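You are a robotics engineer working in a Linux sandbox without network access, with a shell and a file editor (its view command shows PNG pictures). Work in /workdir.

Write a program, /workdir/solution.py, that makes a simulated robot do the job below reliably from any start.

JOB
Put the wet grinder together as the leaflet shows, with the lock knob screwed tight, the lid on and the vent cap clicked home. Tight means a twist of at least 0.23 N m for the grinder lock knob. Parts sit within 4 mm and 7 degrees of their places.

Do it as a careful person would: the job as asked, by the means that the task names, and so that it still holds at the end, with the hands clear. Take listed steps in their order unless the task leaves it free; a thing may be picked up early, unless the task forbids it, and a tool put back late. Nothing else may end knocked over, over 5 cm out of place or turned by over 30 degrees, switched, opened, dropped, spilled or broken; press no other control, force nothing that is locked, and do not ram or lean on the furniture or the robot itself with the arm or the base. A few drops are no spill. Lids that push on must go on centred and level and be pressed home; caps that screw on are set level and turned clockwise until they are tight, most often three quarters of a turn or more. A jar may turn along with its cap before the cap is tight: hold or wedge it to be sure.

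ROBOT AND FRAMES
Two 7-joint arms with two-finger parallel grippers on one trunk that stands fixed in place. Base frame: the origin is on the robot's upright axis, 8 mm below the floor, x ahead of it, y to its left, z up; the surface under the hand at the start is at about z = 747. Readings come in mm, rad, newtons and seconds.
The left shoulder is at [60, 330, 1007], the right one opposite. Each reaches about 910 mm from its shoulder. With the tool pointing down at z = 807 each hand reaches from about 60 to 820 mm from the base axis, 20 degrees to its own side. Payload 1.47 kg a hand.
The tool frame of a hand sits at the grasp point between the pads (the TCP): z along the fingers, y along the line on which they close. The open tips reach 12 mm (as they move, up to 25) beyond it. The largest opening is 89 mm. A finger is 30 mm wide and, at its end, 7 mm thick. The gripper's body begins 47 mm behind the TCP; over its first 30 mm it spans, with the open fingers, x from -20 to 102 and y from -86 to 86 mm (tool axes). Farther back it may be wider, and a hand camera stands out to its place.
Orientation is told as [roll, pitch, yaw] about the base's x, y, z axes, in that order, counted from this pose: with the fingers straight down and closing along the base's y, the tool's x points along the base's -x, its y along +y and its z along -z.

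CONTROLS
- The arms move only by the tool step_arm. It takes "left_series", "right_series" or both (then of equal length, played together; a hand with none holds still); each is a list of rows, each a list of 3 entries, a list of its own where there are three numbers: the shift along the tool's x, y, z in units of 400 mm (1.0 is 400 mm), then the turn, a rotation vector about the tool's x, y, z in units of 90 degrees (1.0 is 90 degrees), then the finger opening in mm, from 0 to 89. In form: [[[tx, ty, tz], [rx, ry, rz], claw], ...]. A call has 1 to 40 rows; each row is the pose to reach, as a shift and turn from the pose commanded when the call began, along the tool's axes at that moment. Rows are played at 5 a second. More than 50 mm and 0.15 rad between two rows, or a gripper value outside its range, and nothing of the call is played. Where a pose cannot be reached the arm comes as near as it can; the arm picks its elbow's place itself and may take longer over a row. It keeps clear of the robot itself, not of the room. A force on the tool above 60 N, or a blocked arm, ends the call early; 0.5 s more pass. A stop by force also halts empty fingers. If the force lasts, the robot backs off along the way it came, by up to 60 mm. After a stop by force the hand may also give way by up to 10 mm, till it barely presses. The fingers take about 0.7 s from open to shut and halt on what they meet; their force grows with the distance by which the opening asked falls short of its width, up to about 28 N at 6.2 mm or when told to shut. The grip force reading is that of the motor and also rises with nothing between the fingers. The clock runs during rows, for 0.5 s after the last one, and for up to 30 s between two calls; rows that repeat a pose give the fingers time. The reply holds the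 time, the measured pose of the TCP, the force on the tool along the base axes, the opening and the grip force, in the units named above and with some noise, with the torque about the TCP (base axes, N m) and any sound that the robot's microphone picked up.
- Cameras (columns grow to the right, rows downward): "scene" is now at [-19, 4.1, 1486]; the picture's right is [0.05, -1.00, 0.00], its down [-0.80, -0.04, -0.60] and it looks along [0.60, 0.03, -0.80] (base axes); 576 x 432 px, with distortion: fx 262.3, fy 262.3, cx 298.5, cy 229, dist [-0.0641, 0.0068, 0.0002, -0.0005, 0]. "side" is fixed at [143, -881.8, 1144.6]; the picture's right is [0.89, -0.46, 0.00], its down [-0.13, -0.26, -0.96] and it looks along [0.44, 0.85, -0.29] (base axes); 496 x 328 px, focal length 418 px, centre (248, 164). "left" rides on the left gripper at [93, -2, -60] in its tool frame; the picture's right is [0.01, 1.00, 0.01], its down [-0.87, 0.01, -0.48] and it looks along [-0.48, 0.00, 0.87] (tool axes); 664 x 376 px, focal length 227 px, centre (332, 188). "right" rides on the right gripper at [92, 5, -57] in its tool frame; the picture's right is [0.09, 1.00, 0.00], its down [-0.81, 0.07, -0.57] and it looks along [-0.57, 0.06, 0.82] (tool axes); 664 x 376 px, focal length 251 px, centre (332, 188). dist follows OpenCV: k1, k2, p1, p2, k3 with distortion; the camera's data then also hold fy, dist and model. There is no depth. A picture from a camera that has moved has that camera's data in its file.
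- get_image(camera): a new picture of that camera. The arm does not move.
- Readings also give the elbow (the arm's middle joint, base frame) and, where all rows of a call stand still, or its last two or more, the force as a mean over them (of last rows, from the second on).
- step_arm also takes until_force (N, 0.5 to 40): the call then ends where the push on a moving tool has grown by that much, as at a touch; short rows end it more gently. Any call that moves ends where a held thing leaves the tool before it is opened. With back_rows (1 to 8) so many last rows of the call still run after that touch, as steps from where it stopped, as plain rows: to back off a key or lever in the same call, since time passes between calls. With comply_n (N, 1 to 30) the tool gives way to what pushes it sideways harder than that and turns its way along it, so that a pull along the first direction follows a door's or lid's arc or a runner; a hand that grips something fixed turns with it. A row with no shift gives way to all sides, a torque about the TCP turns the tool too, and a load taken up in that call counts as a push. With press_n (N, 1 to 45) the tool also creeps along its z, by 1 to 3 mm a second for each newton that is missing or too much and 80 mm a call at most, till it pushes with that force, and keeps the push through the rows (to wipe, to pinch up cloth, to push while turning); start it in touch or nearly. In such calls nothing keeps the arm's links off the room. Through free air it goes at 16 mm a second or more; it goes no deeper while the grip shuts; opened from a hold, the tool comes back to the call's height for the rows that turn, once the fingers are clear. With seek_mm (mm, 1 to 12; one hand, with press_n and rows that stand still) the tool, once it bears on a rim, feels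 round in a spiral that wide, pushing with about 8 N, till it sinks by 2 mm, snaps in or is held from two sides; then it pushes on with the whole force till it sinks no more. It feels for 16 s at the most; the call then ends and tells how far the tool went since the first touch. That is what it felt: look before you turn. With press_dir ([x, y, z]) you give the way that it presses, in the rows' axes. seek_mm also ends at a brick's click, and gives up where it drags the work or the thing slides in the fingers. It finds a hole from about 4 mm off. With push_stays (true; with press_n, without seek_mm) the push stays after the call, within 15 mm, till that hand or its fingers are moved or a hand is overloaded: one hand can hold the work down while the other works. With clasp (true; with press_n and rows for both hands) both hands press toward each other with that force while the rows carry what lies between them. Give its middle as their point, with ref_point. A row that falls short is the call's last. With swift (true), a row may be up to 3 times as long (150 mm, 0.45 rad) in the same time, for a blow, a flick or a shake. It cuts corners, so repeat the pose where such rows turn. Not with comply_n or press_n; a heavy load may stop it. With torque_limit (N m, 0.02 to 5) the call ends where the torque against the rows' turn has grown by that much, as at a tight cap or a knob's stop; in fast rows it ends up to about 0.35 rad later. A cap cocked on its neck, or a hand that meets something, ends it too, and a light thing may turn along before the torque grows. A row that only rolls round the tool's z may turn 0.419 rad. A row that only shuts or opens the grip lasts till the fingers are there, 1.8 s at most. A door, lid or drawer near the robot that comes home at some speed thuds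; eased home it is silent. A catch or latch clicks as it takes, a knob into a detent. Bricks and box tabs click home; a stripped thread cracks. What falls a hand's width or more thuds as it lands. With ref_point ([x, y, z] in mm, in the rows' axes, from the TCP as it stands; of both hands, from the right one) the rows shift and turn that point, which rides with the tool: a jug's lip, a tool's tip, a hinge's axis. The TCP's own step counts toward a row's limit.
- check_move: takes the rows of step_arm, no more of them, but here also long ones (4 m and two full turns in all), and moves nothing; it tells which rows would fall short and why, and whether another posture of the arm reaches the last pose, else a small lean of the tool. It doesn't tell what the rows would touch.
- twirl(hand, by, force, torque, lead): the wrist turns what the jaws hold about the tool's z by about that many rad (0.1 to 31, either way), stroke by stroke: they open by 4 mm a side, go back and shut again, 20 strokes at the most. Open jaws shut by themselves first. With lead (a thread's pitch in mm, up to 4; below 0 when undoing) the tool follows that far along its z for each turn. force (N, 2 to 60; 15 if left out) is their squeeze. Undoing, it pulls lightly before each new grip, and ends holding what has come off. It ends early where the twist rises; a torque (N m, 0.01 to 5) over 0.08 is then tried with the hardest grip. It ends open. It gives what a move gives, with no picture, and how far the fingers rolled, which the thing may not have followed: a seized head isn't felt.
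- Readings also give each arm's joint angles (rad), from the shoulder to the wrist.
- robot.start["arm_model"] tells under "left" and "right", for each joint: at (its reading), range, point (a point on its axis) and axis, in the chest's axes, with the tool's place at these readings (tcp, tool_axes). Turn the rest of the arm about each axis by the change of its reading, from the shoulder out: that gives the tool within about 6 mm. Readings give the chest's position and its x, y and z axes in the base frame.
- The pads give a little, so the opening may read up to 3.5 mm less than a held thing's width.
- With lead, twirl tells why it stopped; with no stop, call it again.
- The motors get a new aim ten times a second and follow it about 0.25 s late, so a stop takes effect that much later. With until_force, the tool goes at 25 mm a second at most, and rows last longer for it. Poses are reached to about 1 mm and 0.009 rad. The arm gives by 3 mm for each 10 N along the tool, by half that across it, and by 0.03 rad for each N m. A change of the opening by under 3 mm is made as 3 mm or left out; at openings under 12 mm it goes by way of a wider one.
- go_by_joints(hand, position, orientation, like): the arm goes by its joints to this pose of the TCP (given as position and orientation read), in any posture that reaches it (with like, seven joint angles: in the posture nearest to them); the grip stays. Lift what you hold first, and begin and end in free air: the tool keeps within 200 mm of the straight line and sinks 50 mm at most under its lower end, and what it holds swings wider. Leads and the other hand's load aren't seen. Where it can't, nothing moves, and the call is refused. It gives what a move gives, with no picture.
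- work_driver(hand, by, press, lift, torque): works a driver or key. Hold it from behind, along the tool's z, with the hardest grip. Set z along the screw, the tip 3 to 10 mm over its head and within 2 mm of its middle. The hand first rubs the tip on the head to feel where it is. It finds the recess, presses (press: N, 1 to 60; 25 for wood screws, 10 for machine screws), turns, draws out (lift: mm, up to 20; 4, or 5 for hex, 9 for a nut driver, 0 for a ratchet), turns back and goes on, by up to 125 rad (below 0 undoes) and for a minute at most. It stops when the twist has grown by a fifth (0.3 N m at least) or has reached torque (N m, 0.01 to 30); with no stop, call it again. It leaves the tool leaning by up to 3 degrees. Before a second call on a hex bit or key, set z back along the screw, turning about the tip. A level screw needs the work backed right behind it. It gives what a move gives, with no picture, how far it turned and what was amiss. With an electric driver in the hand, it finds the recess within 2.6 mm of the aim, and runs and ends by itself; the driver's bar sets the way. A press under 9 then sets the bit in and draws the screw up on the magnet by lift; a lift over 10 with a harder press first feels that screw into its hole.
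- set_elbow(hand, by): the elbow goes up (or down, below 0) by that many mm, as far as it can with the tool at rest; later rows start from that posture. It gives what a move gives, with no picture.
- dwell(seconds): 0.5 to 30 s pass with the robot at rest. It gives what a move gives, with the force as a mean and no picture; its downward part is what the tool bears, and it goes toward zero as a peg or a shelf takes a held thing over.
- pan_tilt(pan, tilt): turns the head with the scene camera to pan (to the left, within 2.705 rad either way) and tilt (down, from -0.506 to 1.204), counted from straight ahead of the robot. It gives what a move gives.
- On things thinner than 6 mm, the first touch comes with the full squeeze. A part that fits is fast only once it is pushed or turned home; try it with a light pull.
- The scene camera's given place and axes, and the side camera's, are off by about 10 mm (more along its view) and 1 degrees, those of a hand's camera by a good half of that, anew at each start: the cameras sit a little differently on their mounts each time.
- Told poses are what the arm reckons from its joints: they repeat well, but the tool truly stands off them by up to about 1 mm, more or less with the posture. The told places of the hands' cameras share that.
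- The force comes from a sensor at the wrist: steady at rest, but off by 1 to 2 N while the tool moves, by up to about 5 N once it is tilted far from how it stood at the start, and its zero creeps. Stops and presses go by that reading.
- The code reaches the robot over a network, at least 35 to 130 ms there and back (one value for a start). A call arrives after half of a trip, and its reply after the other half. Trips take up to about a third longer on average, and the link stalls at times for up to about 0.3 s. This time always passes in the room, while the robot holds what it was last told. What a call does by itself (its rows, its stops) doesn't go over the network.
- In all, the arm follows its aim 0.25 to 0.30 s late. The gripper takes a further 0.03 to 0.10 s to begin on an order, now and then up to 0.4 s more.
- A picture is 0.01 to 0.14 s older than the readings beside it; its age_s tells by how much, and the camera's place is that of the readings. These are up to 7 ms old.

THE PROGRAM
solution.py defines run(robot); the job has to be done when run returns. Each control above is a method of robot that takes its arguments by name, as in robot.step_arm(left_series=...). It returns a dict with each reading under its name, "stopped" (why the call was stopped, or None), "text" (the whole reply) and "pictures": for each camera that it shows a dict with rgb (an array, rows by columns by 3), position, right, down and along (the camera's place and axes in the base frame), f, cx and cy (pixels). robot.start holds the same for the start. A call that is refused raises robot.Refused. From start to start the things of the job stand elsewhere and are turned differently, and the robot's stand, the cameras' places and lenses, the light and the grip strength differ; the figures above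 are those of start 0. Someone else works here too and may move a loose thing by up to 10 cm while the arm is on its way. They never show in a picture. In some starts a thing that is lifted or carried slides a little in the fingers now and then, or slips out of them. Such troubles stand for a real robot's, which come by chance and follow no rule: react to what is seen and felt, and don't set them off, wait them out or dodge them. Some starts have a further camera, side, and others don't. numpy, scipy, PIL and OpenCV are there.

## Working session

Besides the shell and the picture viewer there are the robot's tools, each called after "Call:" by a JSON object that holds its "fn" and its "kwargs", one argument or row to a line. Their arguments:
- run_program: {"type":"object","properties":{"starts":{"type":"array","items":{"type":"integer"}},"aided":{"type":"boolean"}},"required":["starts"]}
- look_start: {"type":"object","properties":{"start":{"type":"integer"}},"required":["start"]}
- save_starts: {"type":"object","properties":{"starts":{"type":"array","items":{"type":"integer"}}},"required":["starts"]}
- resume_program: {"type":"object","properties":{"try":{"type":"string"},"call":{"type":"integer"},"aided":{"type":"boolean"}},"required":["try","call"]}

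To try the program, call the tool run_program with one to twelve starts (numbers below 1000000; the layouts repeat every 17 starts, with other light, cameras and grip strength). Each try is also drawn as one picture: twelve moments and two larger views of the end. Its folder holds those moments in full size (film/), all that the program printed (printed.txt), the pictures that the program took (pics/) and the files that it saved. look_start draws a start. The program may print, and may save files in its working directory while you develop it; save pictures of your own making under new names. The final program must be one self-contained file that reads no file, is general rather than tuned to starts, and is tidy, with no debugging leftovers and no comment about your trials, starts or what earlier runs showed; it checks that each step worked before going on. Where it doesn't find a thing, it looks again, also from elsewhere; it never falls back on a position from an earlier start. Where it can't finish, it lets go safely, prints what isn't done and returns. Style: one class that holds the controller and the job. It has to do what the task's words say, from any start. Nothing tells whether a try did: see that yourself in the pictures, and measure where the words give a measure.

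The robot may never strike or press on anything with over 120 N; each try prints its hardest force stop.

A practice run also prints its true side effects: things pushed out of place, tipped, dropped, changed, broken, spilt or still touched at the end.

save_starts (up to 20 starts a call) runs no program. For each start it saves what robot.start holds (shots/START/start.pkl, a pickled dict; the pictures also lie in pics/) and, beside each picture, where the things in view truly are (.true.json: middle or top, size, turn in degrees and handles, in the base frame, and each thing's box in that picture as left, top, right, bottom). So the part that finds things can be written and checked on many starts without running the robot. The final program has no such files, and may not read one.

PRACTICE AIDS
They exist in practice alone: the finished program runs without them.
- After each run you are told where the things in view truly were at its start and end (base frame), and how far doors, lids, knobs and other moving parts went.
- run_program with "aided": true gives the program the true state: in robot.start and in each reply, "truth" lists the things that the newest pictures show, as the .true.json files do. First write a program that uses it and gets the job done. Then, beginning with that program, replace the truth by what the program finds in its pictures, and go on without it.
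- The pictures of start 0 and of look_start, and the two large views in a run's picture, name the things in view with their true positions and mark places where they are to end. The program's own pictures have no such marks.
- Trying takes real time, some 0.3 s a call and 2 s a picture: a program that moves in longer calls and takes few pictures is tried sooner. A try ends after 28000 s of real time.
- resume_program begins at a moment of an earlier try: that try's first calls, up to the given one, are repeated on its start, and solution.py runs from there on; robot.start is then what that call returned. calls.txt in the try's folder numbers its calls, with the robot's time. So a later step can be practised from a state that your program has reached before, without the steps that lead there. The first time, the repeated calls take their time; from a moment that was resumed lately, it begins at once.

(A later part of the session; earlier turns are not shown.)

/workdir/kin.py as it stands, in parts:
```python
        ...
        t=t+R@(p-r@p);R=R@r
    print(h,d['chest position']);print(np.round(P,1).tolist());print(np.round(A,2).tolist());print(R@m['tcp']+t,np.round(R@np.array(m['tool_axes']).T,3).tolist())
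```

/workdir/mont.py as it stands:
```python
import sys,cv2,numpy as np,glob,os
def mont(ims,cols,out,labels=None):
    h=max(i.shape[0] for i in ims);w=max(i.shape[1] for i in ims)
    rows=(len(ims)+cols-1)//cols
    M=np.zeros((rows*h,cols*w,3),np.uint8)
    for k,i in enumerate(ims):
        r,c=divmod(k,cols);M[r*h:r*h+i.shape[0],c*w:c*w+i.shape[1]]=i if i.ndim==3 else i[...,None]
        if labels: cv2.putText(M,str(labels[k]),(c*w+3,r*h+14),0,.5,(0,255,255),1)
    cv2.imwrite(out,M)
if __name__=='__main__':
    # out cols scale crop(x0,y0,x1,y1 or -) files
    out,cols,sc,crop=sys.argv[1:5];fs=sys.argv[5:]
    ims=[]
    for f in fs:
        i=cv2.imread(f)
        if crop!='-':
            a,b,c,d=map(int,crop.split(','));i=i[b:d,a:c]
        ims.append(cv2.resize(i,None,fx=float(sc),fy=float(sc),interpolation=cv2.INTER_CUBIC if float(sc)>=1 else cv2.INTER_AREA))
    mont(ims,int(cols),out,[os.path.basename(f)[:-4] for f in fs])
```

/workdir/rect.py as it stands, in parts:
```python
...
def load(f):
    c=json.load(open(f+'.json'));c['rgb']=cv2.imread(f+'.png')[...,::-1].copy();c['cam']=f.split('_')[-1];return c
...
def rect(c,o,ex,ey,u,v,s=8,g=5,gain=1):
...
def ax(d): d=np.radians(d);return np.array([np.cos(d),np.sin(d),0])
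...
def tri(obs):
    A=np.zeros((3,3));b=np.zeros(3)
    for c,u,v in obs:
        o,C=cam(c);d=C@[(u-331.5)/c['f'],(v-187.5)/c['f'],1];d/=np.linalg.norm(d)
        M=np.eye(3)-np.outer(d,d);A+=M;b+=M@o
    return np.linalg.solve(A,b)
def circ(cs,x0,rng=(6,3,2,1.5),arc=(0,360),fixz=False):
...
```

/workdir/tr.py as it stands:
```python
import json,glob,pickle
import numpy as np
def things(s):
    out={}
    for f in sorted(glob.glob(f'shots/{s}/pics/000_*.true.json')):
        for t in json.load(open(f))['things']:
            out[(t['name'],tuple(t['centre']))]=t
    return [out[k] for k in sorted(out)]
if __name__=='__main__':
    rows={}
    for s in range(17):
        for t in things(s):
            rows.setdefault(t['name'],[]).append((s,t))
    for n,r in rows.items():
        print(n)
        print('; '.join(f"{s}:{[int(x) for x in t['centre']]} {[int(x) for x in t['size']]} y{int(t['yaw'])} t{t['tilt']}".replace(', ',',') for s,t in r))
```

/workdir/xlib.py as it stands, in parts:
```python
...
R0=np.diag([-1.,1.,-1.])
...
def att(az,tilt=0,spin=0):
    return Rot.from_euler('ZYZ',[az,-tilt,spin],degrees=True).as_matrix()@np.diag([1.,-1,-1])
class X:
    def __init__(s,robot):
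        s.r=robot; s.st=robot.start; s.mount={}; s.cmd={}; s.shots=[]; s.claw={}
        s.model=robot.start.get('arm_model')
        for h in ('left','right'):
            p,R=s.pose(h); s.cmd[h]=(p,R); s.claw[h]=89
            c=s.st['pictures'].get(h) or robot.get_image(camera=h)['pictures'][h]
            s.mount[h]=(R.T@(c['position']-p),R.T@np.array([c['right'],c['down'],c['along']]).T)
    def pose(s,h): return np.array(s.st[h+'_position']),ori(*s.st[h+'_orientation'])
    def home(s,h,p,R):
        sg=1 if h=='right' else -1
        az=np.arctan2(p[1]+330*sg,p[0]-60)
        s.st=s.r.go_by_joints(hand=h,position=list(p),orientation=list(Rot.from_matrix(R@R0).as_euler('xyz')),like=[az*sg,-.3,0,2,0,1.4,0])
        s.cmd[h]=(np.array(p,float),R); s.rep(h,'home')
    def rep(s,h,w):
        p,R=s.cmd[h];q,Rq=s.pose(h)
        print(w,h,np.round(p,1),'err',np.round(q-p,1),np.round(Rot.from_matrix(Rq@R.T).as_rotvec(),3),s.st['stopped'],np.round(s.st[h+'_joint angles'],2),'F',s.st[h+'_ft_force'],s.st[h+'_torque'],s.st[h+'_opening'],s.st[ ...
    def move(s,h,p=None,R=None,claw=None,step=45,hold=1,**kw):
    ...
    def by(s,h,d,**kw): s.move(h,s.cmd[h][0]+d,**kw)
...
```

View /workdir/v/a.png

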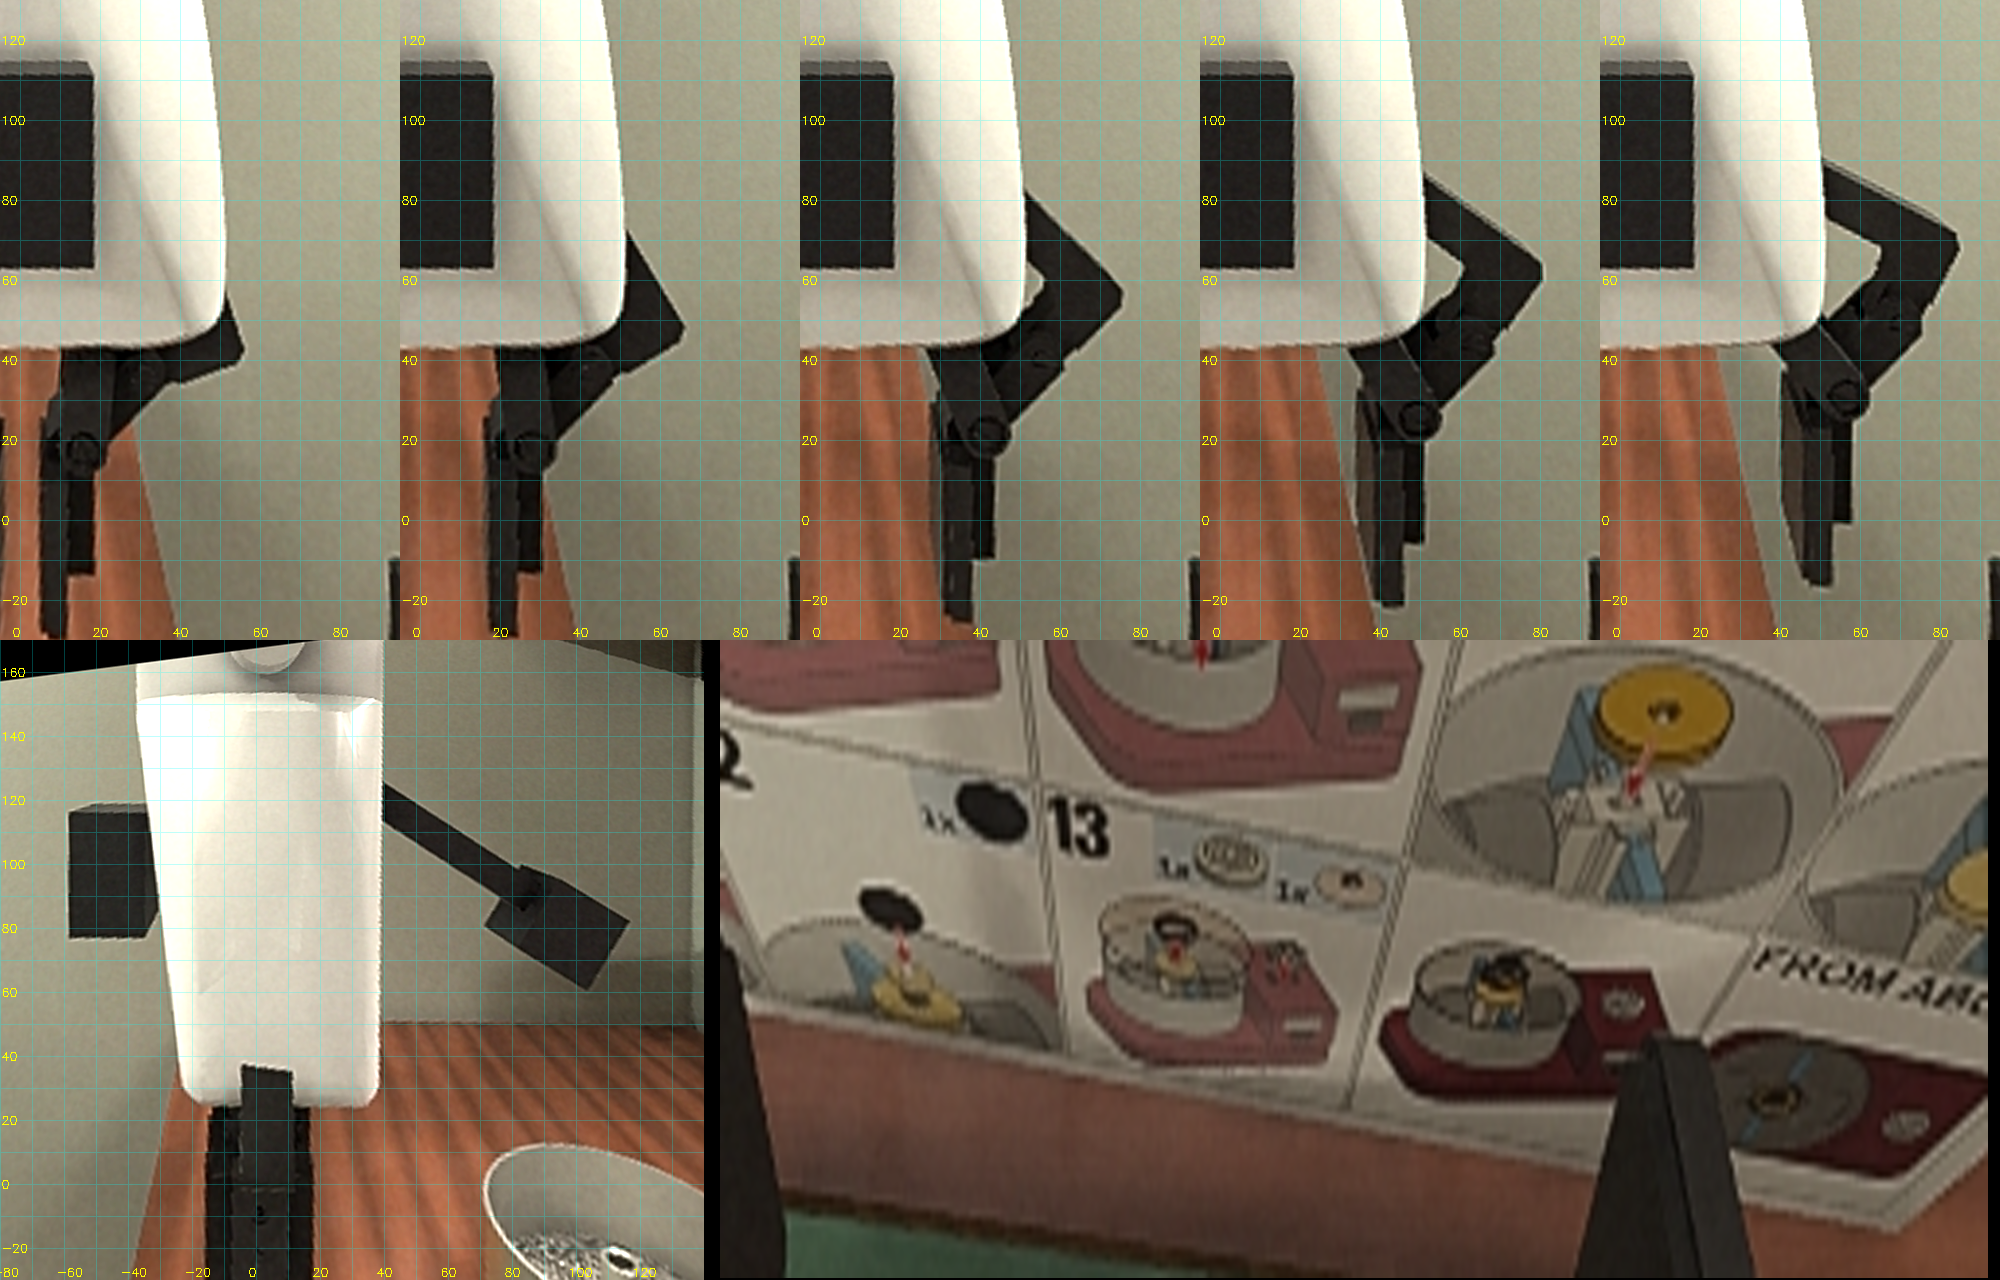

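```bash
cd /workdir && python3 -c "
from rect import *
S=pickle.load(open('runs/004_start0/shots.pkl','rb'))
P='runs/003_start0/pics/'
c40=load(P+'040_right');c46=load(P+'046_right');c0=load(P+'000_right');c44=load(P+'044_right')
p=tri([(c40,100+(1137-928)/2,30+290/2),(c0,334,271)]);print(p)
print('sock',circ([c40,c46,c0]+S[14:18],[*p,22],(3,2,1.5)),circ([c40,c46,c0]+S[14:18],[*p,18.5],(2,1.5)))
print('tube',circ(S[35:40],[699,338.8,830,11],(3,1.5,1.5)),circ(S[35:40],[699,338.8,830,8],(2,1.5,1.5)),'floor',circ(S[35:40],[699,338.8,778,85],(3,1.5,1.5)))
o=np.array([660.1,5.85,0]);X_,Y_=ax(-1),ax(89)
a=rect(c40,o+Z*(p[2]-6),Y_,X_,(-210,-70),(-100,100),3,10,gain=1.5)
b=rect(c44,o-Y_*100,X_,Z,(-100,100),(790,940),4,10,gain=2)
c=rect(S[34],[685,-314,0],ax(70),Z,(-100,100),(700,850),4,10,gain=1.5)
top=np.hstack([i[:600] for i in (a,b,c)])
ims=[]
for f,q in (('058_left',[533,343,770]),('060_left',[440,281,770]),('031_right',[422,-343,769]),('031_right',[470,-336,779.5]),('033_right',[535,-434,758]),('029_right',[437,-273,774])):
    ims.append(rect(load(P+f),q,ax(-90),ax(0),(-28,28),(-32,28),6)[:360,:336])
bot=np.hstack(ims)
ims=[]
for f,q,t,hh in (('024_right',[377,147,764],23,8.5),('026_right',[368,-166,761],10,12)):
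    R=rv([0,-np.radians(t),0]);ims.append(rect(load(P+f),q+R[:,2]*hh,-R[:,1],R[:,0],(-28,28),(-32,28),6,gain=2.5)[:360,:336])
ims.append(rect(load(P+'006_right'),[500,-95,771],ax(-90),ax(0),(-56,56),(-35,25),6,gain=1.5)[:360,:672])
ims.append(rect(load(P+'013_right'),[508,-55,0],ax(2),Z,(-75,75),(750,830),4.5,gain=1.5)[:360,:672])
cv2.imwrite('v/a.png',np.vstack([top[:,:2016],bot,np.hstack(ims)]))
"
```

```text
[ 658.024 -139.473  892.744]
sock (array([ 655.78, -139.6 ,  892.55,   22.09]), np.float64(0.87)) (array([ 657.73, -139.64,  894.07,   19.84]), np.float64(0.52))
tube (array([698.83, 340.55, 829.34,  10.  ]), np.float64(0.51)) (array([698.85, 338.62, 825.8 ,   8.27]), np.float64(0.33)) floor (array([699.87, 338.45, 771.51,  85.19]), np.float64(0.89))
```

View /workdir/v/a.png

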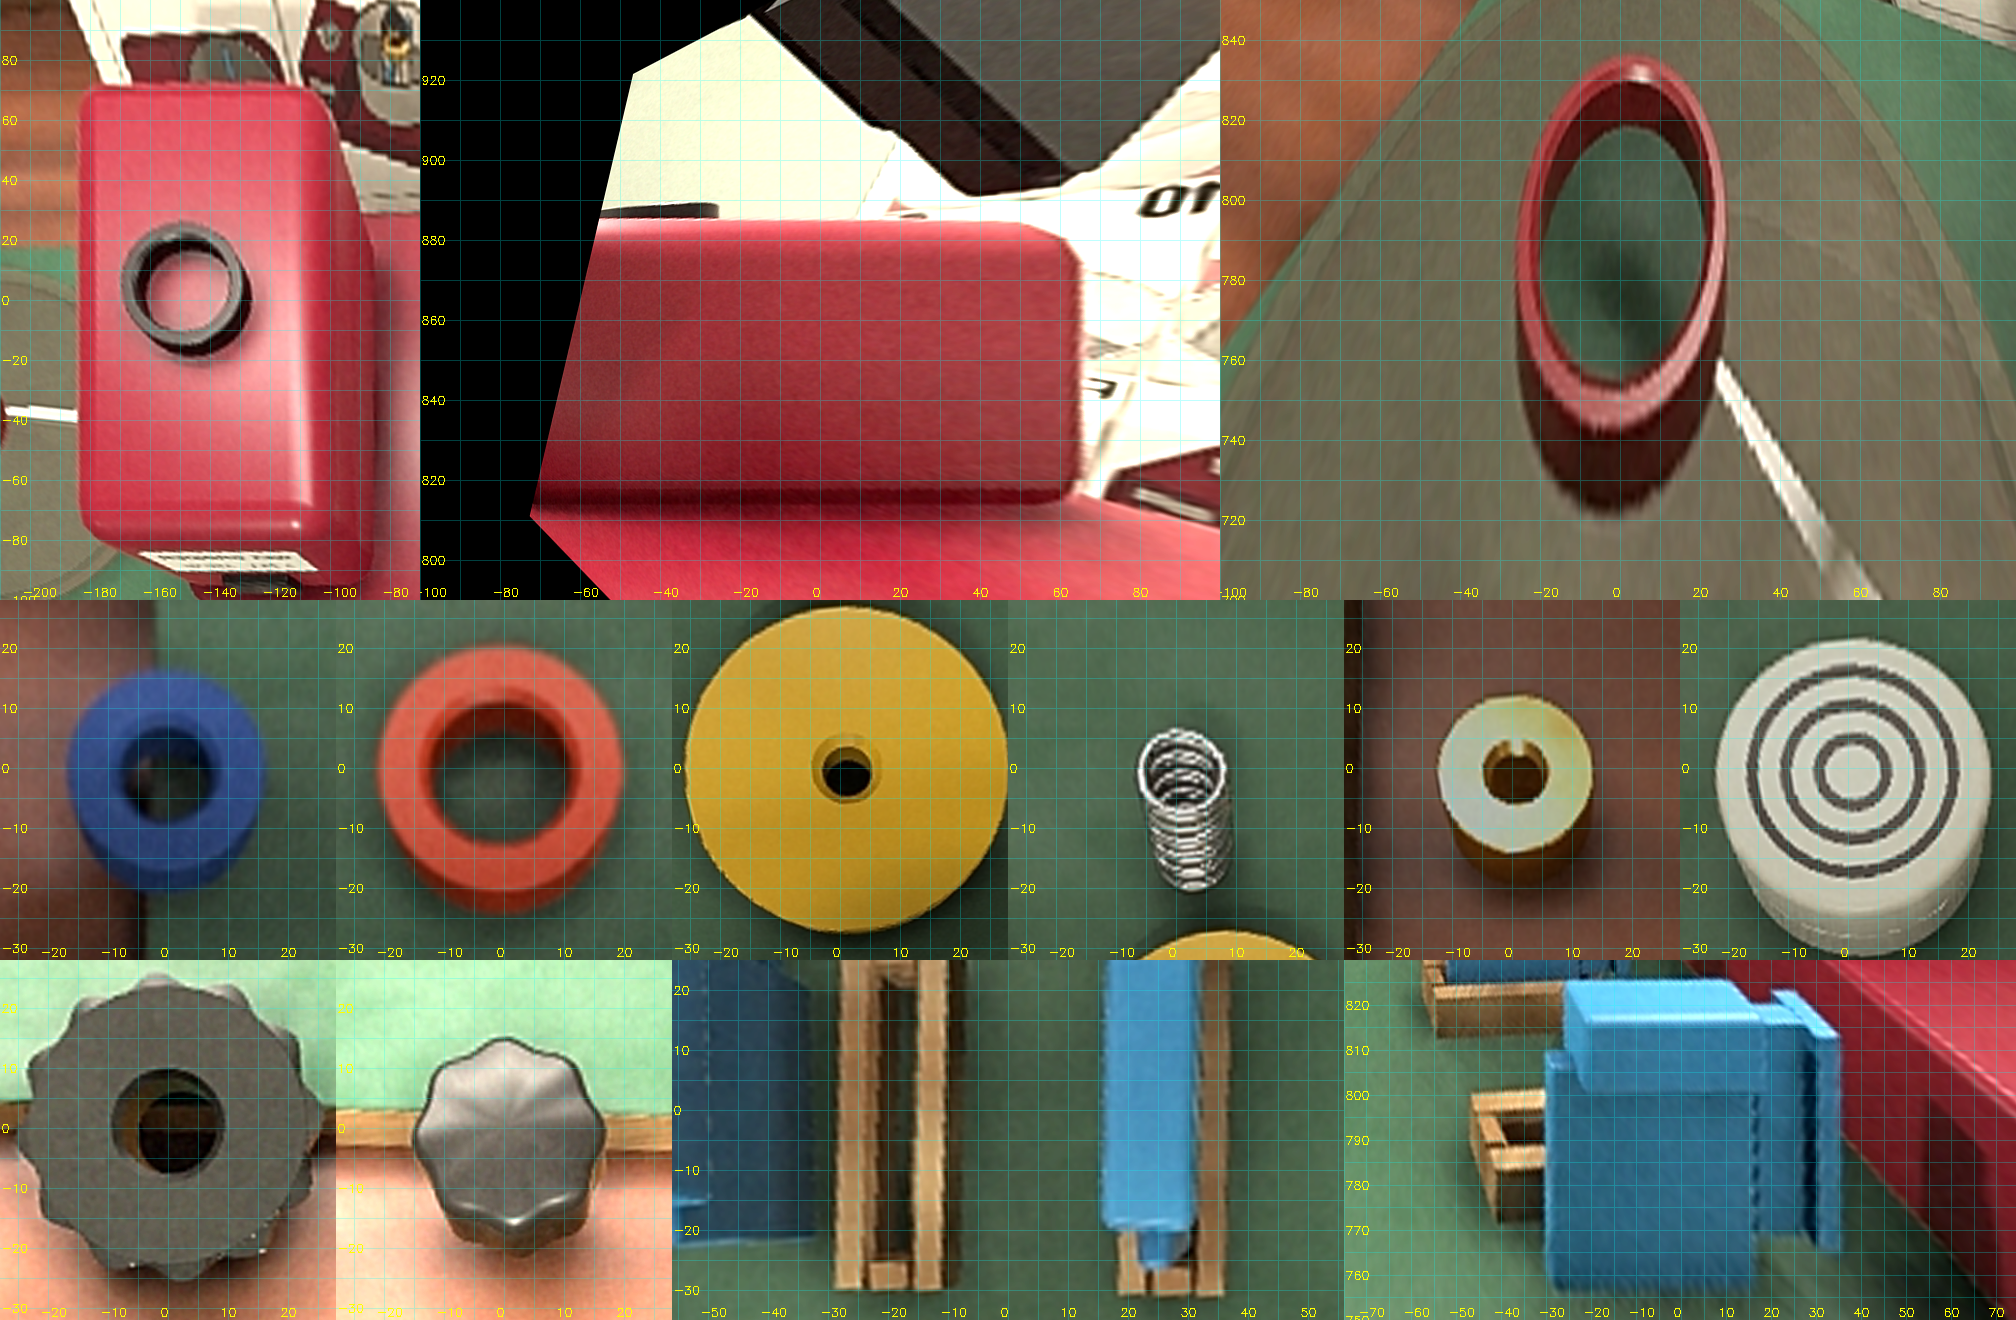

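```bash
cd /workdir && cat > solution.py <<'E'
import sys; sys.path.insert(0,'/workdir')
from xlib import *
def run(robot):
    x=X(robot);h='right'
    def rep(h,w):
        p,R=x.cmd[h];q,Rq=x.pose(h)
        print(w,x.st['time_s'],np.round(p,1),np.round(q-p,1),np.round(Rot.from_matrix(Rq@R.T).as_rotvec()*1000),x.st['stopped'],x.st[h+'_ft_force'],x.st[h+'_torque'],{k:v for k,v in x.st.items() if not k.startswith(('left_','right_','chest','head','text','truth','pictures','stopped','time')) and 'joints allow' not in k})
    x.rep=rep
    x.home(h,[420,-30,850],att(0,35))
    x.st=robot.dwell(seconds=1);rep(h,'dwell');print(list(x.st))
    x.by(h,[0,0,-30],hold=0)
    x.st=robot.dwell(seconds=1);rep(h,'dwell')
    for d in ([.3,0,0],[.3,0,0],[.5,0,0],[-1,0,0],[0,.5,0],[0,.5,0],[0,-1,0]): x.by(h,d,hold=0)
    x.by(h,[0,0,-10],hold=2,claw=30);print(list(x.st))
    x.by(h,[0,0,-10],hold=0,step=2)
    x.by(h,[0,0,-20],hold=0,step=1,until_force=3);print(x.st['text'][-300:])
    x.by(h,[0,0,0],hold=2)
    x.by(h,[0,0,15],hold=0)
    x.by(h,[0,0,-30],hold=0,step=5,until_force=3)
    x.by(h,[0,0,15],hold=0)
    x.by(h,[0,0,-30],hold=0,step=2.5,until_force=2)
    x.by(h,[0,0,-3],hold=2)
    x.by(h,[0,0,-3],hold=2)
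    x.by(h,[0,0,6],hold=2)
    R=x.cmd[h][1]
    x.by(h,[0,0,0],hold=10,press_n=40,press_dir=list(R.T@[0,0,-1]))
    x.by(h,[0,0,100],hold=0)
    x.by(h,[0,0,-80],hold=0,until_force=2)
    print(robot.check_move(right_series=[[[0,0,-.1],[0,0,0],30]]))
    print(robot.check_move(right_series=[[[2,0,-.1],[0,0,0],30]]))
E
```

```text
(no output)
```

Call:
{"fn": "run_program", "kwargs": {
  "starts": [0]
}}

```text
start 0: the program crashed; ended at 0 s after 1 calls; force stops 0; side effects: none; picture: runs/005_start0/film.png
truly, at the start (base frame, mm): blue shaft seal middle [533.0, 343.0, 764.0], turned 130.0 degrees; black drive coupling middle [377.0, 147.0, 764.0], turned -71.0 degrees; steel grinder drum middle [698.0, 341.0, 805.0], turned 119.0 degrees; red thrust bush middle [440.0, 281.0, 764.0], turned 101.0 degrees; white stone holder middle [529.0, 211.0, 786.0], turned 165.0 degrees; roller stone middle [503.0, 106.0, 790.0], turned -1.0 degrees; blue batter wiper middle [508.0, -55.0, 790.0], turned -178.0 degrees; roller stone middle [501.0, 16.0, 790.0], turned 179.0 degrees; blue batter wiper middle [505.0, -122.0, 791.0], turned 179.0 degrees; yellow keeper disc middle [422.0, -343.0, 764.0], turned -62.0 degrees; pressure spring middle [470.0, -336.0, 769.0], turned -67.0 degrees; brass spring collar middle [535.0, -434.0, 753.0], turned -107.0 degrees; clear grinder lid middle [663.0, -310.0, 780.0], turned 108.0 degrees; grinder lock knob middle [368.0, -166.0, 761.0], turned -19.0 degrees; white vent cap middle [437.0, -273.0, 766.0], turned 66.0 degrees; wet grinder base middle [659.0, -41.0, 868.0], turned -91.0 degrees
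truly, at the end (base frame, mm): blue shaft seal middle [533.0, 343.0, 764.0], turned 130.0 degrees; black drive coupling middle [377.0, 147.0, 764.0], turned -71.0 degrees; steel grinder drum middle [698.0, 341.0, 805.0], turned 119.0 degrees; red thrust bush middle [440.0, 281.0, 764.0], turned 101.0 degrees; white stone holder middle [529.0, 211.0, 786.0], turned 165.0 degrees; roller stone middle [503.0, 106.0, 790.0], turned -1.0 degrees; blue batter wiper middle [508.0, -55.0, 790.0], turned -178.0 degrees; roller stone middle [501.0, 16.0, 790.0], turned 179.0 degrees; blue batter wiper middle [505.0, -122.0, 791.0], turned 179.0 degrees; yellow keeper disc middle [422.0, -343.0, 764.0], turned -62.0 degrees; pressure spring middle [470.0, -336.0, 769.0], turned -67.0 degrees; brass spring collar middle [535.0, -434.0, 753.0], turned -107.0 degrees; clear grinder lid middle [663.0, -310.0, 780.0], turned 108.0 degrees; grinder lock knob middle [368.0, -166.0, 761.0], turned -19.0 degrees; white vent cap middle [437.0, -273.0, 766.0], turned 66.0 degrees; wet grinder base middle [659.0, -41.0, 868.0], turned -91.0 degrees
Traceback (most recent call last):
  File "solution.py", line 9, in run
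    x.home(h,[420,-30,850],att(0,35))
    ~~~~~~^^^^^^^^^^^^^^^^^^^^^^^^^^^
  File "/workdir/xlib.py", line 21, in home
    s.st=s.r.go_by_joints(hand=h,position=list(p),orientation=list(Rot.from_matrix(R@R0).as_euler('xyz')),like=[az*sg,-.3,0,2,0,1.4,0])
         ~~~~~~~~~~~~~~~~^^^^^^^^^^^^^^^^^^^^^^^^^^^^^^^^^^^^^^^^^^^^^^^^^^^^^^^^^^^^^^^^^^^^^^^^^^^^^^^^^^^^^^^^^^^^^^^^^^^^^^^^^^^^^^
Refused: it found no way there; nothing moved
```

Call:
{"fn": "save_starts", "kwargs": {
  "starts": [17,18,34,35,51,52]
}}

```text
shots/17: start.pkl, pics/000_scene.true.json, pics/000_right.true.json, pics/000_left.true.json, pics/000_side.true.json
shots/18: start.pkl, pics/000_scene.true.json, pics/000_right.true.json, pics/000_left.true.json, pics/000_side.true.json
shots/34: start.pkl, pics/000_scene.true.json, pics/000_right.true.json, pics/000_left.true.json, pics/000_side.true.json
shots/35: start.pkl, pics/000_scene.true.json, pics/000_right.true.json, pics/000_left.true.json, pics/000_side.true.json
shots/51: start.pkl, pics/000_scene.true.json, pics/000_right.true.json, pics/000_left.true.json, pics/000_side.true.json
shots/52: start.pkl, pics/000_scene.true.json, pics/000_right.true.json, pics/000_left.true.json, pics/000_side.true.json
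```

```bash
cd /workdir && sed -i "s/    x.home(h,\[420,-30,850\],att(0,35))/    x.home('left',[350,450,1080],att(0,20)); x.home(h,[350,-300,1080],att(0,20)); x.home(h,[420,-30,850],att(0,35))/" solution.py; python3 -c "
from tr import *
for s in (0,17,34,51,1,18,35,52):
    print(s,' '.join(f\"{t['name'].split()[-1]}{[int(x) for x in t['centre']]}{int(t['size'][0])}\".replace(', ',',') for t in things(s) if t['name'].split()[-1] in('drum','wiper','seal','base','spring')),list(pickle.load(open(f'shots/{s}/start.pkl','rb'))['pictures']))
"
```

```text
0 wiper[505,-122,791]60 wiper[508,-55,790]60 seal[533,343,764]34 spring[470,-336,769]17 drum[698,341,805]176 base[659,-41,868]291 ['scene', 'right', 'left', 'side']
17 wiper[505,-122,791]60 wiper[507,-55,790]60 seal[533,343,764]34 spring[470,-336,769]17 drum[698,341,805]176 ['scene', 'right', 'left', 'side']
34 wiper[505,-122,791]60 wiper[508,-55,790]60 seal[533,343,764]34 spring[470,-336,769]17 drum[698,341,805]176 base[659,-41,868]291 ['scene', 'right', 'left', 'side']
51 wiper[505,-122,791]60 wiper[507,-55,790]60 seal[533,343,764]34 spring[470,-336,769]17 drum[698,341,805]176 ['scene', 'right', 'left', 'side']
1 wiper[581,-159,784]63 wiper[592,-119,784]63 seal[458,40,754]35 spring[582,-434,762]18 drum[807,283,799]184 base[748,-68,865]304 ['scene', 'right', 'left', 'side']
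18 wiper[582,-159,784]63 wiper[592,-119,784]63 seal[458,40,754]35 spring[582,-434,762]18 drum[807,283,799]184 ['scene', 'right', 'left', 'side']
35 wiper[582,-159,784]63 wiper[592,-119,784]63 seal[458,40,754]35 spring[582,-434,762]18 drum[807,283,799]184 base[748,-68,865]304 ['scene', 'right', 'left', 'side']
52 wiper[582,-159,784]63 wiper[592,-118,784]63 seal[458,40,754]35 spring[582,-434,762]18 drum[807,283,799]184 ['scene', 'right', 'left', 'side']
```

Call:
{"fn": "run_program", "kwargs": {
  "starts": [0],
  "aided": true
}}

```text
start 0: the program crashed; ended at 7 s after 3 calls; force stops 0; side effects: none; picture: runs/007_start0/film.png
truly, at the start (base frame, mm): blue shaft seal middle [533.0, 343.0, 764.0], turned 130.0 degrees; black drive coupling middle [377.0, 147.0, 764.0], turned -71.0 degrees; steel grinder drum middle [698.0, 341.0, 805.0], turned 119.0 degrees; red thrust bush middle [440.0, 281.0, 764.0], turned 101.0 degrees; white stone holder middle [529.0, 211.0, 786.0], turned 165.0 degrees; roller stone middle [503.0, 106.0, 790.0], turned -1.0 degrees; blue batter wiper middle [508.0, -55.0, 790.0], turned -178.0 degrees; roller stone middle [501.0, 16.0, 790.0], turned 179.0 degrees; blue batter wiper middle [505.0, -122.0, 791.0], turned 179.0 degrees; yellow keeper disc middle [422.0, -343.0, 764.0], turned -62.0 degrees; pressure spring middle [470.0, -336.0, 769.0], turned -67.0 degrees; brass spring collar middle [535.0, -434.0, 753.0], turned -107.0 degrees; clear grinder lid middle [663.0, -310.0, 780.0], turned 108.0 degrees; grinder lock knob middle [368.0, -166.0, 761.0], turned -19.0 degrees; white vent cap middle [437.0, -273.0, 766.0], turned 66.0 degrees; wet grinder base middle [659.0, -41.0, 868.0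], turned -91.0 degrees
truly, at the end (base frame, mm): blue shaft seal middle [533.0, 343.0, 764.0], turned 130.0 degrees; black drive coupling middle [377.0, 147.0, 764.0], turned -71.0 degrees; steel grinder drum middle [698.0, 341.0, 805.0], turned 119.0 degrees; red thrust bush middle [440.0, 281.0, 764.0], turned 101.0 degrees; white stone holder middle [529.0, 211.0, 786.0], turned 165.0 degrees; roller stone middle [503.0, 106.0, 790.0], turned -1.0 degrees; blue batter wiper middle [508.0, -55.0, 790.0], turned -178.0 degrees; roller stone middle [501.0, 16.0, 790.0], turned 179.0 degrees; blue batter wiper middle [505.0, -122.0, 791.0], turned 179.0 degrees; yellow keeper disc middle [422.0, -343.0, 764.0], turned -62.0 degrees; pressure spring middle [470.0, -336.0, 769.0], turned -67.0 degrees; brass spring collar middle [535.0, -434.0, 753.0], turned -107.0 degrees; clear grinder lid middle [663.0, -310.0, 780.0], turned 108.0 degrees; grinder lock knob middle [368.0, -166.0, 761.0], turned -19.0 degrees; white vent cap middle [437.0, -273.0, 766.0], turned 66.0 degrees
home 3.0 [ 350.  450. 1080.] [-0.2  0.2 -0.1] [ 0. -2.  4.] None [0.5, 0.2, 0.1] [-0.02, 0.07, 0.0] {}
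home 6.7 [ 350. -300. 1080.] [ 0.1 -0.3  0.5] [-0. -4. -3.] None [0.0, 0.0, -0.1] [-0.01, 0.0, -0.01] {}
Traceback (most recent call last):
  File "solution.py", line 9, in run
    x.home('left',[350,450,1080],att(0,20)); x.home(h,[350,-300,1080],att(0,20)); x.home(h,[420,-30,850],att(0,35))
                                                                                  ~~~~~~^^^^^^^^^^^^^^^^^^^^^^^^^^^
  File "/workdir/xlib.py", line 21, in home
    s.st=s.r.go_by_joints(hand=h,position=list(p),orientation=list(Rot.from_matrix(R@R0).as_euler('xyz')),like=[az*sg,-.3,0,2,0,1.4,0])
         ~~~~~~~~~~~~~~~~^^^^^^^^^^^^^^^^^^^^^^^^^^^^^^^^^^^^^^^^^^^^^^^^^^^^^^^^^^^^^^^^^^^^^^^^^^^^^^^^^^^^^^^^^^^^^^^^^^^^^^^^^^^^^^
Refused: it found no way there; nothing moved
```

```bash
cd /workdir && cat > k2.py <<'E'
import numpy as np
from scipy.spatial.transform import Rotation
UP=np.array([0,0,1.])
def shift(x=0.,y=0.,z=0.):
    T=np.eye(4);T[:3,3]=x,y,z;return T
def pose(R,p):
    T=np.eye(4);T[:3,:3]=R;T[:3,3]=p;return T
def forward(m,q,chest):
    q=np.atleast_2d(q);n=len(q)
    R=np.tile(np.eye(3),(n,1,1));t=np.tile(np.array(chest,float),(n,1));P=[];A=[]
    for k in range(7):
        p=np.array(m['point'][k]);a=np.array(m['axis'][k]);a/=np.linalg.norm(a)
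        P.append(R@p+t);A.append(R@a)
        K=np.cross(np.eye(3),a);d=(q[:,k]-m['at'][k])[:,None,None]
        R=R@(np.eye(3)+np.sin(d)*K+(1-np.cos(d))*(K@K));t=P[-1]-R@p
    T=np.tile(np.eye(4),(n,1,1));T[:,:3,:3]=R@Rotation.from_matrix(np.array(m['tool_axes']).T).as_matrix();T[:,:3,3]=R@m['tcp']+t
    return T,np.stack(P,1),np.stack(A,1)
def solve(m,goals,chest,seed=None):
    goals=np.array(goals).reshape(-1,4,4);n=len(goals);lo,hi=np.array(m['range']).T
    sg=np.sign(m['axis'][0][2]);S=np.array(m['point'][0])+chest
    if seed is None:
        F=goals[:,:3,3]-247*goals[:,:3,2]-S
        az=np.arctan2(F[:,1],F[:,0]);ya=np.arctan2(goals[:,0,1],-goals[:,1,1])
        q=np.tile([0,0,0,1.9,0,.9,0],(n,1));q[:,0]=sg*az;q[:,6]=np.clip(sg*((az-ya+np.pi)%(2*np.pi)-np.pi),-2.8,2.8)
    else: q=np.array(np.broadcast_to(seed,(n,7)),float)
    w=np.array([.1,0,1,0,.3,0,.08])
    for it in range(40):
        T,P,A=forward(m,q,chest)
        e=np.c_[(goals[:,:3,3]-T[:,:3,3])/300,Rotation.from_matrix(goals[:,:3,:3]@T[:,:3,:3].transpose(0,2,1)).as_rotvec()]
        J=np.concatenate([np.cross(A,T[:,None,:3,3]-P)/300,A],2).transpose(0,2,1)
        b=-w*q*(.4 if it<30 else 0)
        dq=b+(J.transpose(0,2,1)@np.linalg.solve(J@J.transpose(0,2,1)+np.eye(6)*.002,e[...,None]-J@b[...,None]))[...,0]
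        q=np.clip(q+dq/np.maximum(1,abs(dq).max(1,keepdims=True)/.4),lo+[.1,.1,.1,.3,.1,.1,.1],hi-.1)
    return q,np.linalg.norm(e,axis=1)
E
cat > solution.py <<'E'
import sys; sys.path.insert(0,'/workdir')
from xlib import *
import k2
def run(robot):
    x=X(robot);h='right';ch=np.array(robot.start['chest position'])
    def rep(h,w):
        p,R=x.cmd[h];q,Rq=x.pose(h)
        print(w,x.st['time_s'],np.round(p,1),np.round(q-p,1),np.round(Rot.from_matrix(Rq@R.T).as_rotvec()*1000),x.st['stopped'],x.st[h+'_ft_force'],x.st[h+'_torque'],{k:v for k,v in x.st.items() if not k.startswith(('left_','right_','chest','head','text','truth','pictures','stopped','time')) and 'joints allow' not in k})
    x.rep=rep
    def go(p,a,t):
        R=att(a,t);q,e=k2.solve(x.model[h],k2.pose(R,p),ch);q=q[0];t0=time.time();t1=x.st['time_s']
        T=k2.forward(x.model[h],np.linspace(x.st[h+'_joint angles'],q,20),ch)[0]
        try:
            x.st=robot.go_by_joints(hand=h,position=list(p),orientation=list(Rot.from_matrix(R@R0).as_euler('xyz')),like=list(q));x.cmd[h]=(np.array(p,float),R)
            print('go',p,a,t,q.round(2),e.round(3),abs(x.st[h+'_joint angles']-q).max().round(3),round(time.time()-t0,1),round(x.st['time_s']-t1,1),T[:,2,3].min().round())
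        except robot.Refused as r: print('REFUSED',p,a,t,q.round(2),e.round(3),r,round(time.time()-t0,1),T[:,2,3].min().round())
    x.home('left',[350,450,1080],att(0,20))
    for a in (([350,-300,1080],0,20),([420,-30,950],0,35),([420,-30,900],0,35),([420,-30,850],0,35),([420,-30,820],0,35),([420,-30,800],0,35),([420,-30,900],0,10),([500,-55,880],0,10),([500,-55,860],0,10),([500,16,900],90,10),([500,-100,900],180,0),([500,-100,900],-90,0),([500,-100,1050],0,35),([660,6,1050],0,35),([660,6,1010],0,35),([660,6,1010],60,35),([660,-50,1010],90,20),([660,-300,900],0,30),([660,150,900],30,30),([420,-30,950],0,35)): go(*a)
    x.move(h,[420,-30,850],att(0,35))
    x.st=robot.dwell(seconds=1);rep(h,'dwell')
    x.by(h,[0,0,-30],hold=0)
    x.st=robot.dwell(seconds=1);rep(h,'dwell')
    for d in ([.3,0,0],[.3,0,0],[.5,0,0],[-1,0,0],[0,.5,0],[0,.5,0],[0,-1,0]): x.by(h,d,hold=0)
    x.by(h,[0,0,-10],hold=2,claw=30)
    x.by(h,[0,0,-10],hold=0,step=2)
    x.by(h,[0,0,-20],hold=0,step=1,until_force=3)
    x.by(h,[0,0,0],hold=2)
    x.by(h,[0,0,15],hold=0)
    x.by(h,[0,0,-30],hold=0,step=5,until_force=3)
    x.by(h,[0,0,15],hold=0)
    x.by(h,[0,0,-30],hold=0,step=2.5,until_force=2)
    x.by(h,[0,0,-3],hold=2)
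    x.by(h,[0,0,-3],hold=2)
    x.by(h,[0,0,6],hold=2)
    R=x.cmd[h][1]
    x.by(h,[0,0,0],hold=10,press_n=40,press_dir=list(R.T@[0,0,-1]))
    x.by(h,[0,0,100],hold=0)
    x.by(h,[0,0,-80],hold=0,until_force=2)
    for r in ([0,0,-.1],[2,0,-.1]): print({k:v for k,v in robot.check_move(right_series=[[r,[0,0,0],30]]).items() if k not in('truth','text')})
E
```

```text
(no output)
```

Call:
{"fn": "run_program", "kwargs": {
  "starts": [0],
  "aided": true
}}

```text
start 0: the program ran to its end; ended at 79 s after 48 calls; force stops 1, the hardest at 150 N; side effects: none; picture: runs/008_start0/film.png
truly, at the start (base frame, mm): blue shaft seal middle [533.0, 343.0, 764.0], turned 130.0 degrees; black drive coupling middle [377.0, 147.0, 764.0], turned -71.0 degrees; steel grinder drum middle [698.0, 341.0, 805.0], turned 119.0 degrees; red thrust bush middle [440.0, 281.0, 764.0], turned 101.0 degrees; white stone holder middle [529.0, 211.0, 786.0], turned 165.0 degrees; roller stone middle [503.0, 106.0, 790.0], turned -1.0 degrees; blue batter wiper middle [508.0, -55.0, 790.0], turned -178.0 degrees; roller stone middle [501.0, 16.0, 790.0], turned 179.0 degrees; blue batter wiper middle [505.0, -122.0, 791.0], turned 179.0 degrees; yellow keeper disc middle [422.0, -343.0, 764.0], turned -62.0 degrees; pressure spring middle [470.0, -336.0, 769.0], turned -67.0 degrees; brass spring collar middle [535.0, -434.0, 753.0], turned -107.0 degrees; clear grinder lid middle [663.0, -310.0, 780.0], turned 108.0 degrees; grinder lock knob middle [368.0, -166.0, 761.0], turned -19.0 degrees; white vent cap middle [437.0, -273.0, 766.0], turned 66.0 degrees; wet grinder base middle [659.0, -41.0, 868.0], turned -91.0 degrees
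truly, at the end (base frame, mm): blue shaft seal middle [533.0, 345.0, 764.0], turned 130.0 degrees; black drive coupling middle [377.0, 148.0, 764.0], turned -71.0 degrees; steel grinder drum middle [699.0, 343.0, 805.0], turned 119.0 degrees; red thrust bush middle [440.0, 282.0, 764.0], turned 101.0 degrees; white stone holder middle [530.0, 212.0, 786.0], turned 165.0 degrees; roller stone middle [503.0, 107.0, 790.0], turned -1.0 degrees; blue batter wiper middle [508.0, -54.0, 790.0], turned -178.0 degrees; roller stone middle [502.0, 17.0, 790.0], turned 179.0 degrees; blue batter wiper middle [506.0, -121.0, 791.0], turned 179.0 degrees; yellow keeper disc middle [423.0, -342.0, 764.0], turned -62.0 degrees; pressure spring middle [471.0, -335.0, 769.0], turned -66.0 degrees; brass spring collar middle [535.0, -434.0, 753.0], turned -107.0 degrees; clear grinder lid middle [664.0, -308.0, 780.0], turned 108.0 degrees; grinder lock knob middle [368.0, -166.0, 761.0], turned -19.0 degrees; white vent cap middle [437.0, -272.0, 766.0], turned 66.0 degrees; green work board middle [580.0, -28.0, 760.0], turned -91.0 degrees
so far': '1, the hardest at 150 N'}
move 60.8 [420.1 -30.  780. ] [0.  0.5 7.9] [-0.  4.  1.] stopped in row 15 (right hand): the force on the tool changed by as much as was asked; the commanded pose now lies on the row's line, as far along as the tool got [0.0, 0.0, 0.5] [-0.02, 0.03, -0.02] {'stops so far': '1, the hardest at 150 N'}
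move 62.0 [420.1 -29.5 787.9] [0.  0.1 0. ] [0. 0. 0.] None [0.1, 0.1, 0.3] [-0.02, 0.05, -0.02] {'stops so far': '1, the hardest at 150 N'}
move 62.8 [420.1 -29.5 802.9] [-0.3 -1.  -0.5] [-2. -0.  1.] None [0.1, 0.0, 0.1] [-0.01, 0.03, -0.02] {'stops so far': '1, the hardest at 150 N'}
move 64.4 [420.1 -29.5 772.9] [ 0.5 -0.7 15.2] [0. 0. 0.] stopped in row 5 (right hand): the force on the tool changed by as much as was asked; the commanded pose now lies on the row's line, as far along as the tool got [-0.2, -0.4, 0.9] [0.01, 0.05, 0.0] {'stops so far': '1, the hardest at 150 N'}
move 65.2 [420.6 -30.2 803.1] [-0.2 -0.2 -0.6] [-2.  1.  1.] None [0.2, 0.1, 0.1] [-0.02, 0.04, -0.03] {'stops so far': '1, the hardest at 150 N'}
move 67.3 [420.6 -30.2 773.1] [-0.2  0.1 14.7] [0. 0. 0.] stopped in row 8 (right hand): the force on the tool changed by as much as was asked; the commanded pose now lies on the row's line, as far along as the tool got [0.0, -0.2, 0.1] [0.01, 0.02, 0.0] {'stops so far': '1, the hardest at 150 N'}
move 68.5 [420.4 -30.1 784.8] [0.  0.3 2.9] [ 0. -2. -0.] None [-2.0, -2.0, 6.8] [-0.06, 0.05, -0.01] {'stops so far': '1, the hardest at 150 N'}
move 69.7 [420.4 -30.1 781.8] [0.  0.5 5.9] [-2. -4. -1.] None [-4.0, -3.6, 13.5] [-0.19, 0.1, -0.06] {'stops so far': '1, the hardest at 150 N'}
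move 70.9 [420.4 -29.6 793.7] [ 0.  -0.4 -5.9] [2. 4. 0.] None [0.2, 0.1, 0.2] [-0.02, 0.04, -0.02] {'stops so far': '1, the hardest at 150 N'}
move 73.7 [420.4 -30.  787.8] [ 0.5  1.9 -0.2] [ -3. -18.  -0.] None [-9.5, -9.0, 38.8] [-0.49, 0.17, 0.04] {'stops so far': '1, the hardest at 150 N'}
move 74.9 [420.9 -28.1 887.6] [  0.7  -2.3 -19. ] [-0. 12. -0.] None [0.1, 0.0, -0.1] [-0.02, 0.01, -0.02] {'stops so far': '1, the hardest at 150 N'}
move 78.7 [421.6 -30.4 788.6] [0.3 0.9 0.5] [ 1. -2.  1.] None [0.1, -0.1, 0.3] [0.0, 0.04, 0.0] {'stops so far': '1, the hardest at 150 N'}
{'stopped': None, 'every row is in reach': '', 'pictures': {}}
{'stopped': None, 'right hand would fall short': 'row 1 (row 1: the arm is stretched; short by 324.0 mm and 0.0 rad; no clear posture reaches the last pose from here)', 'pictures': {}}
```

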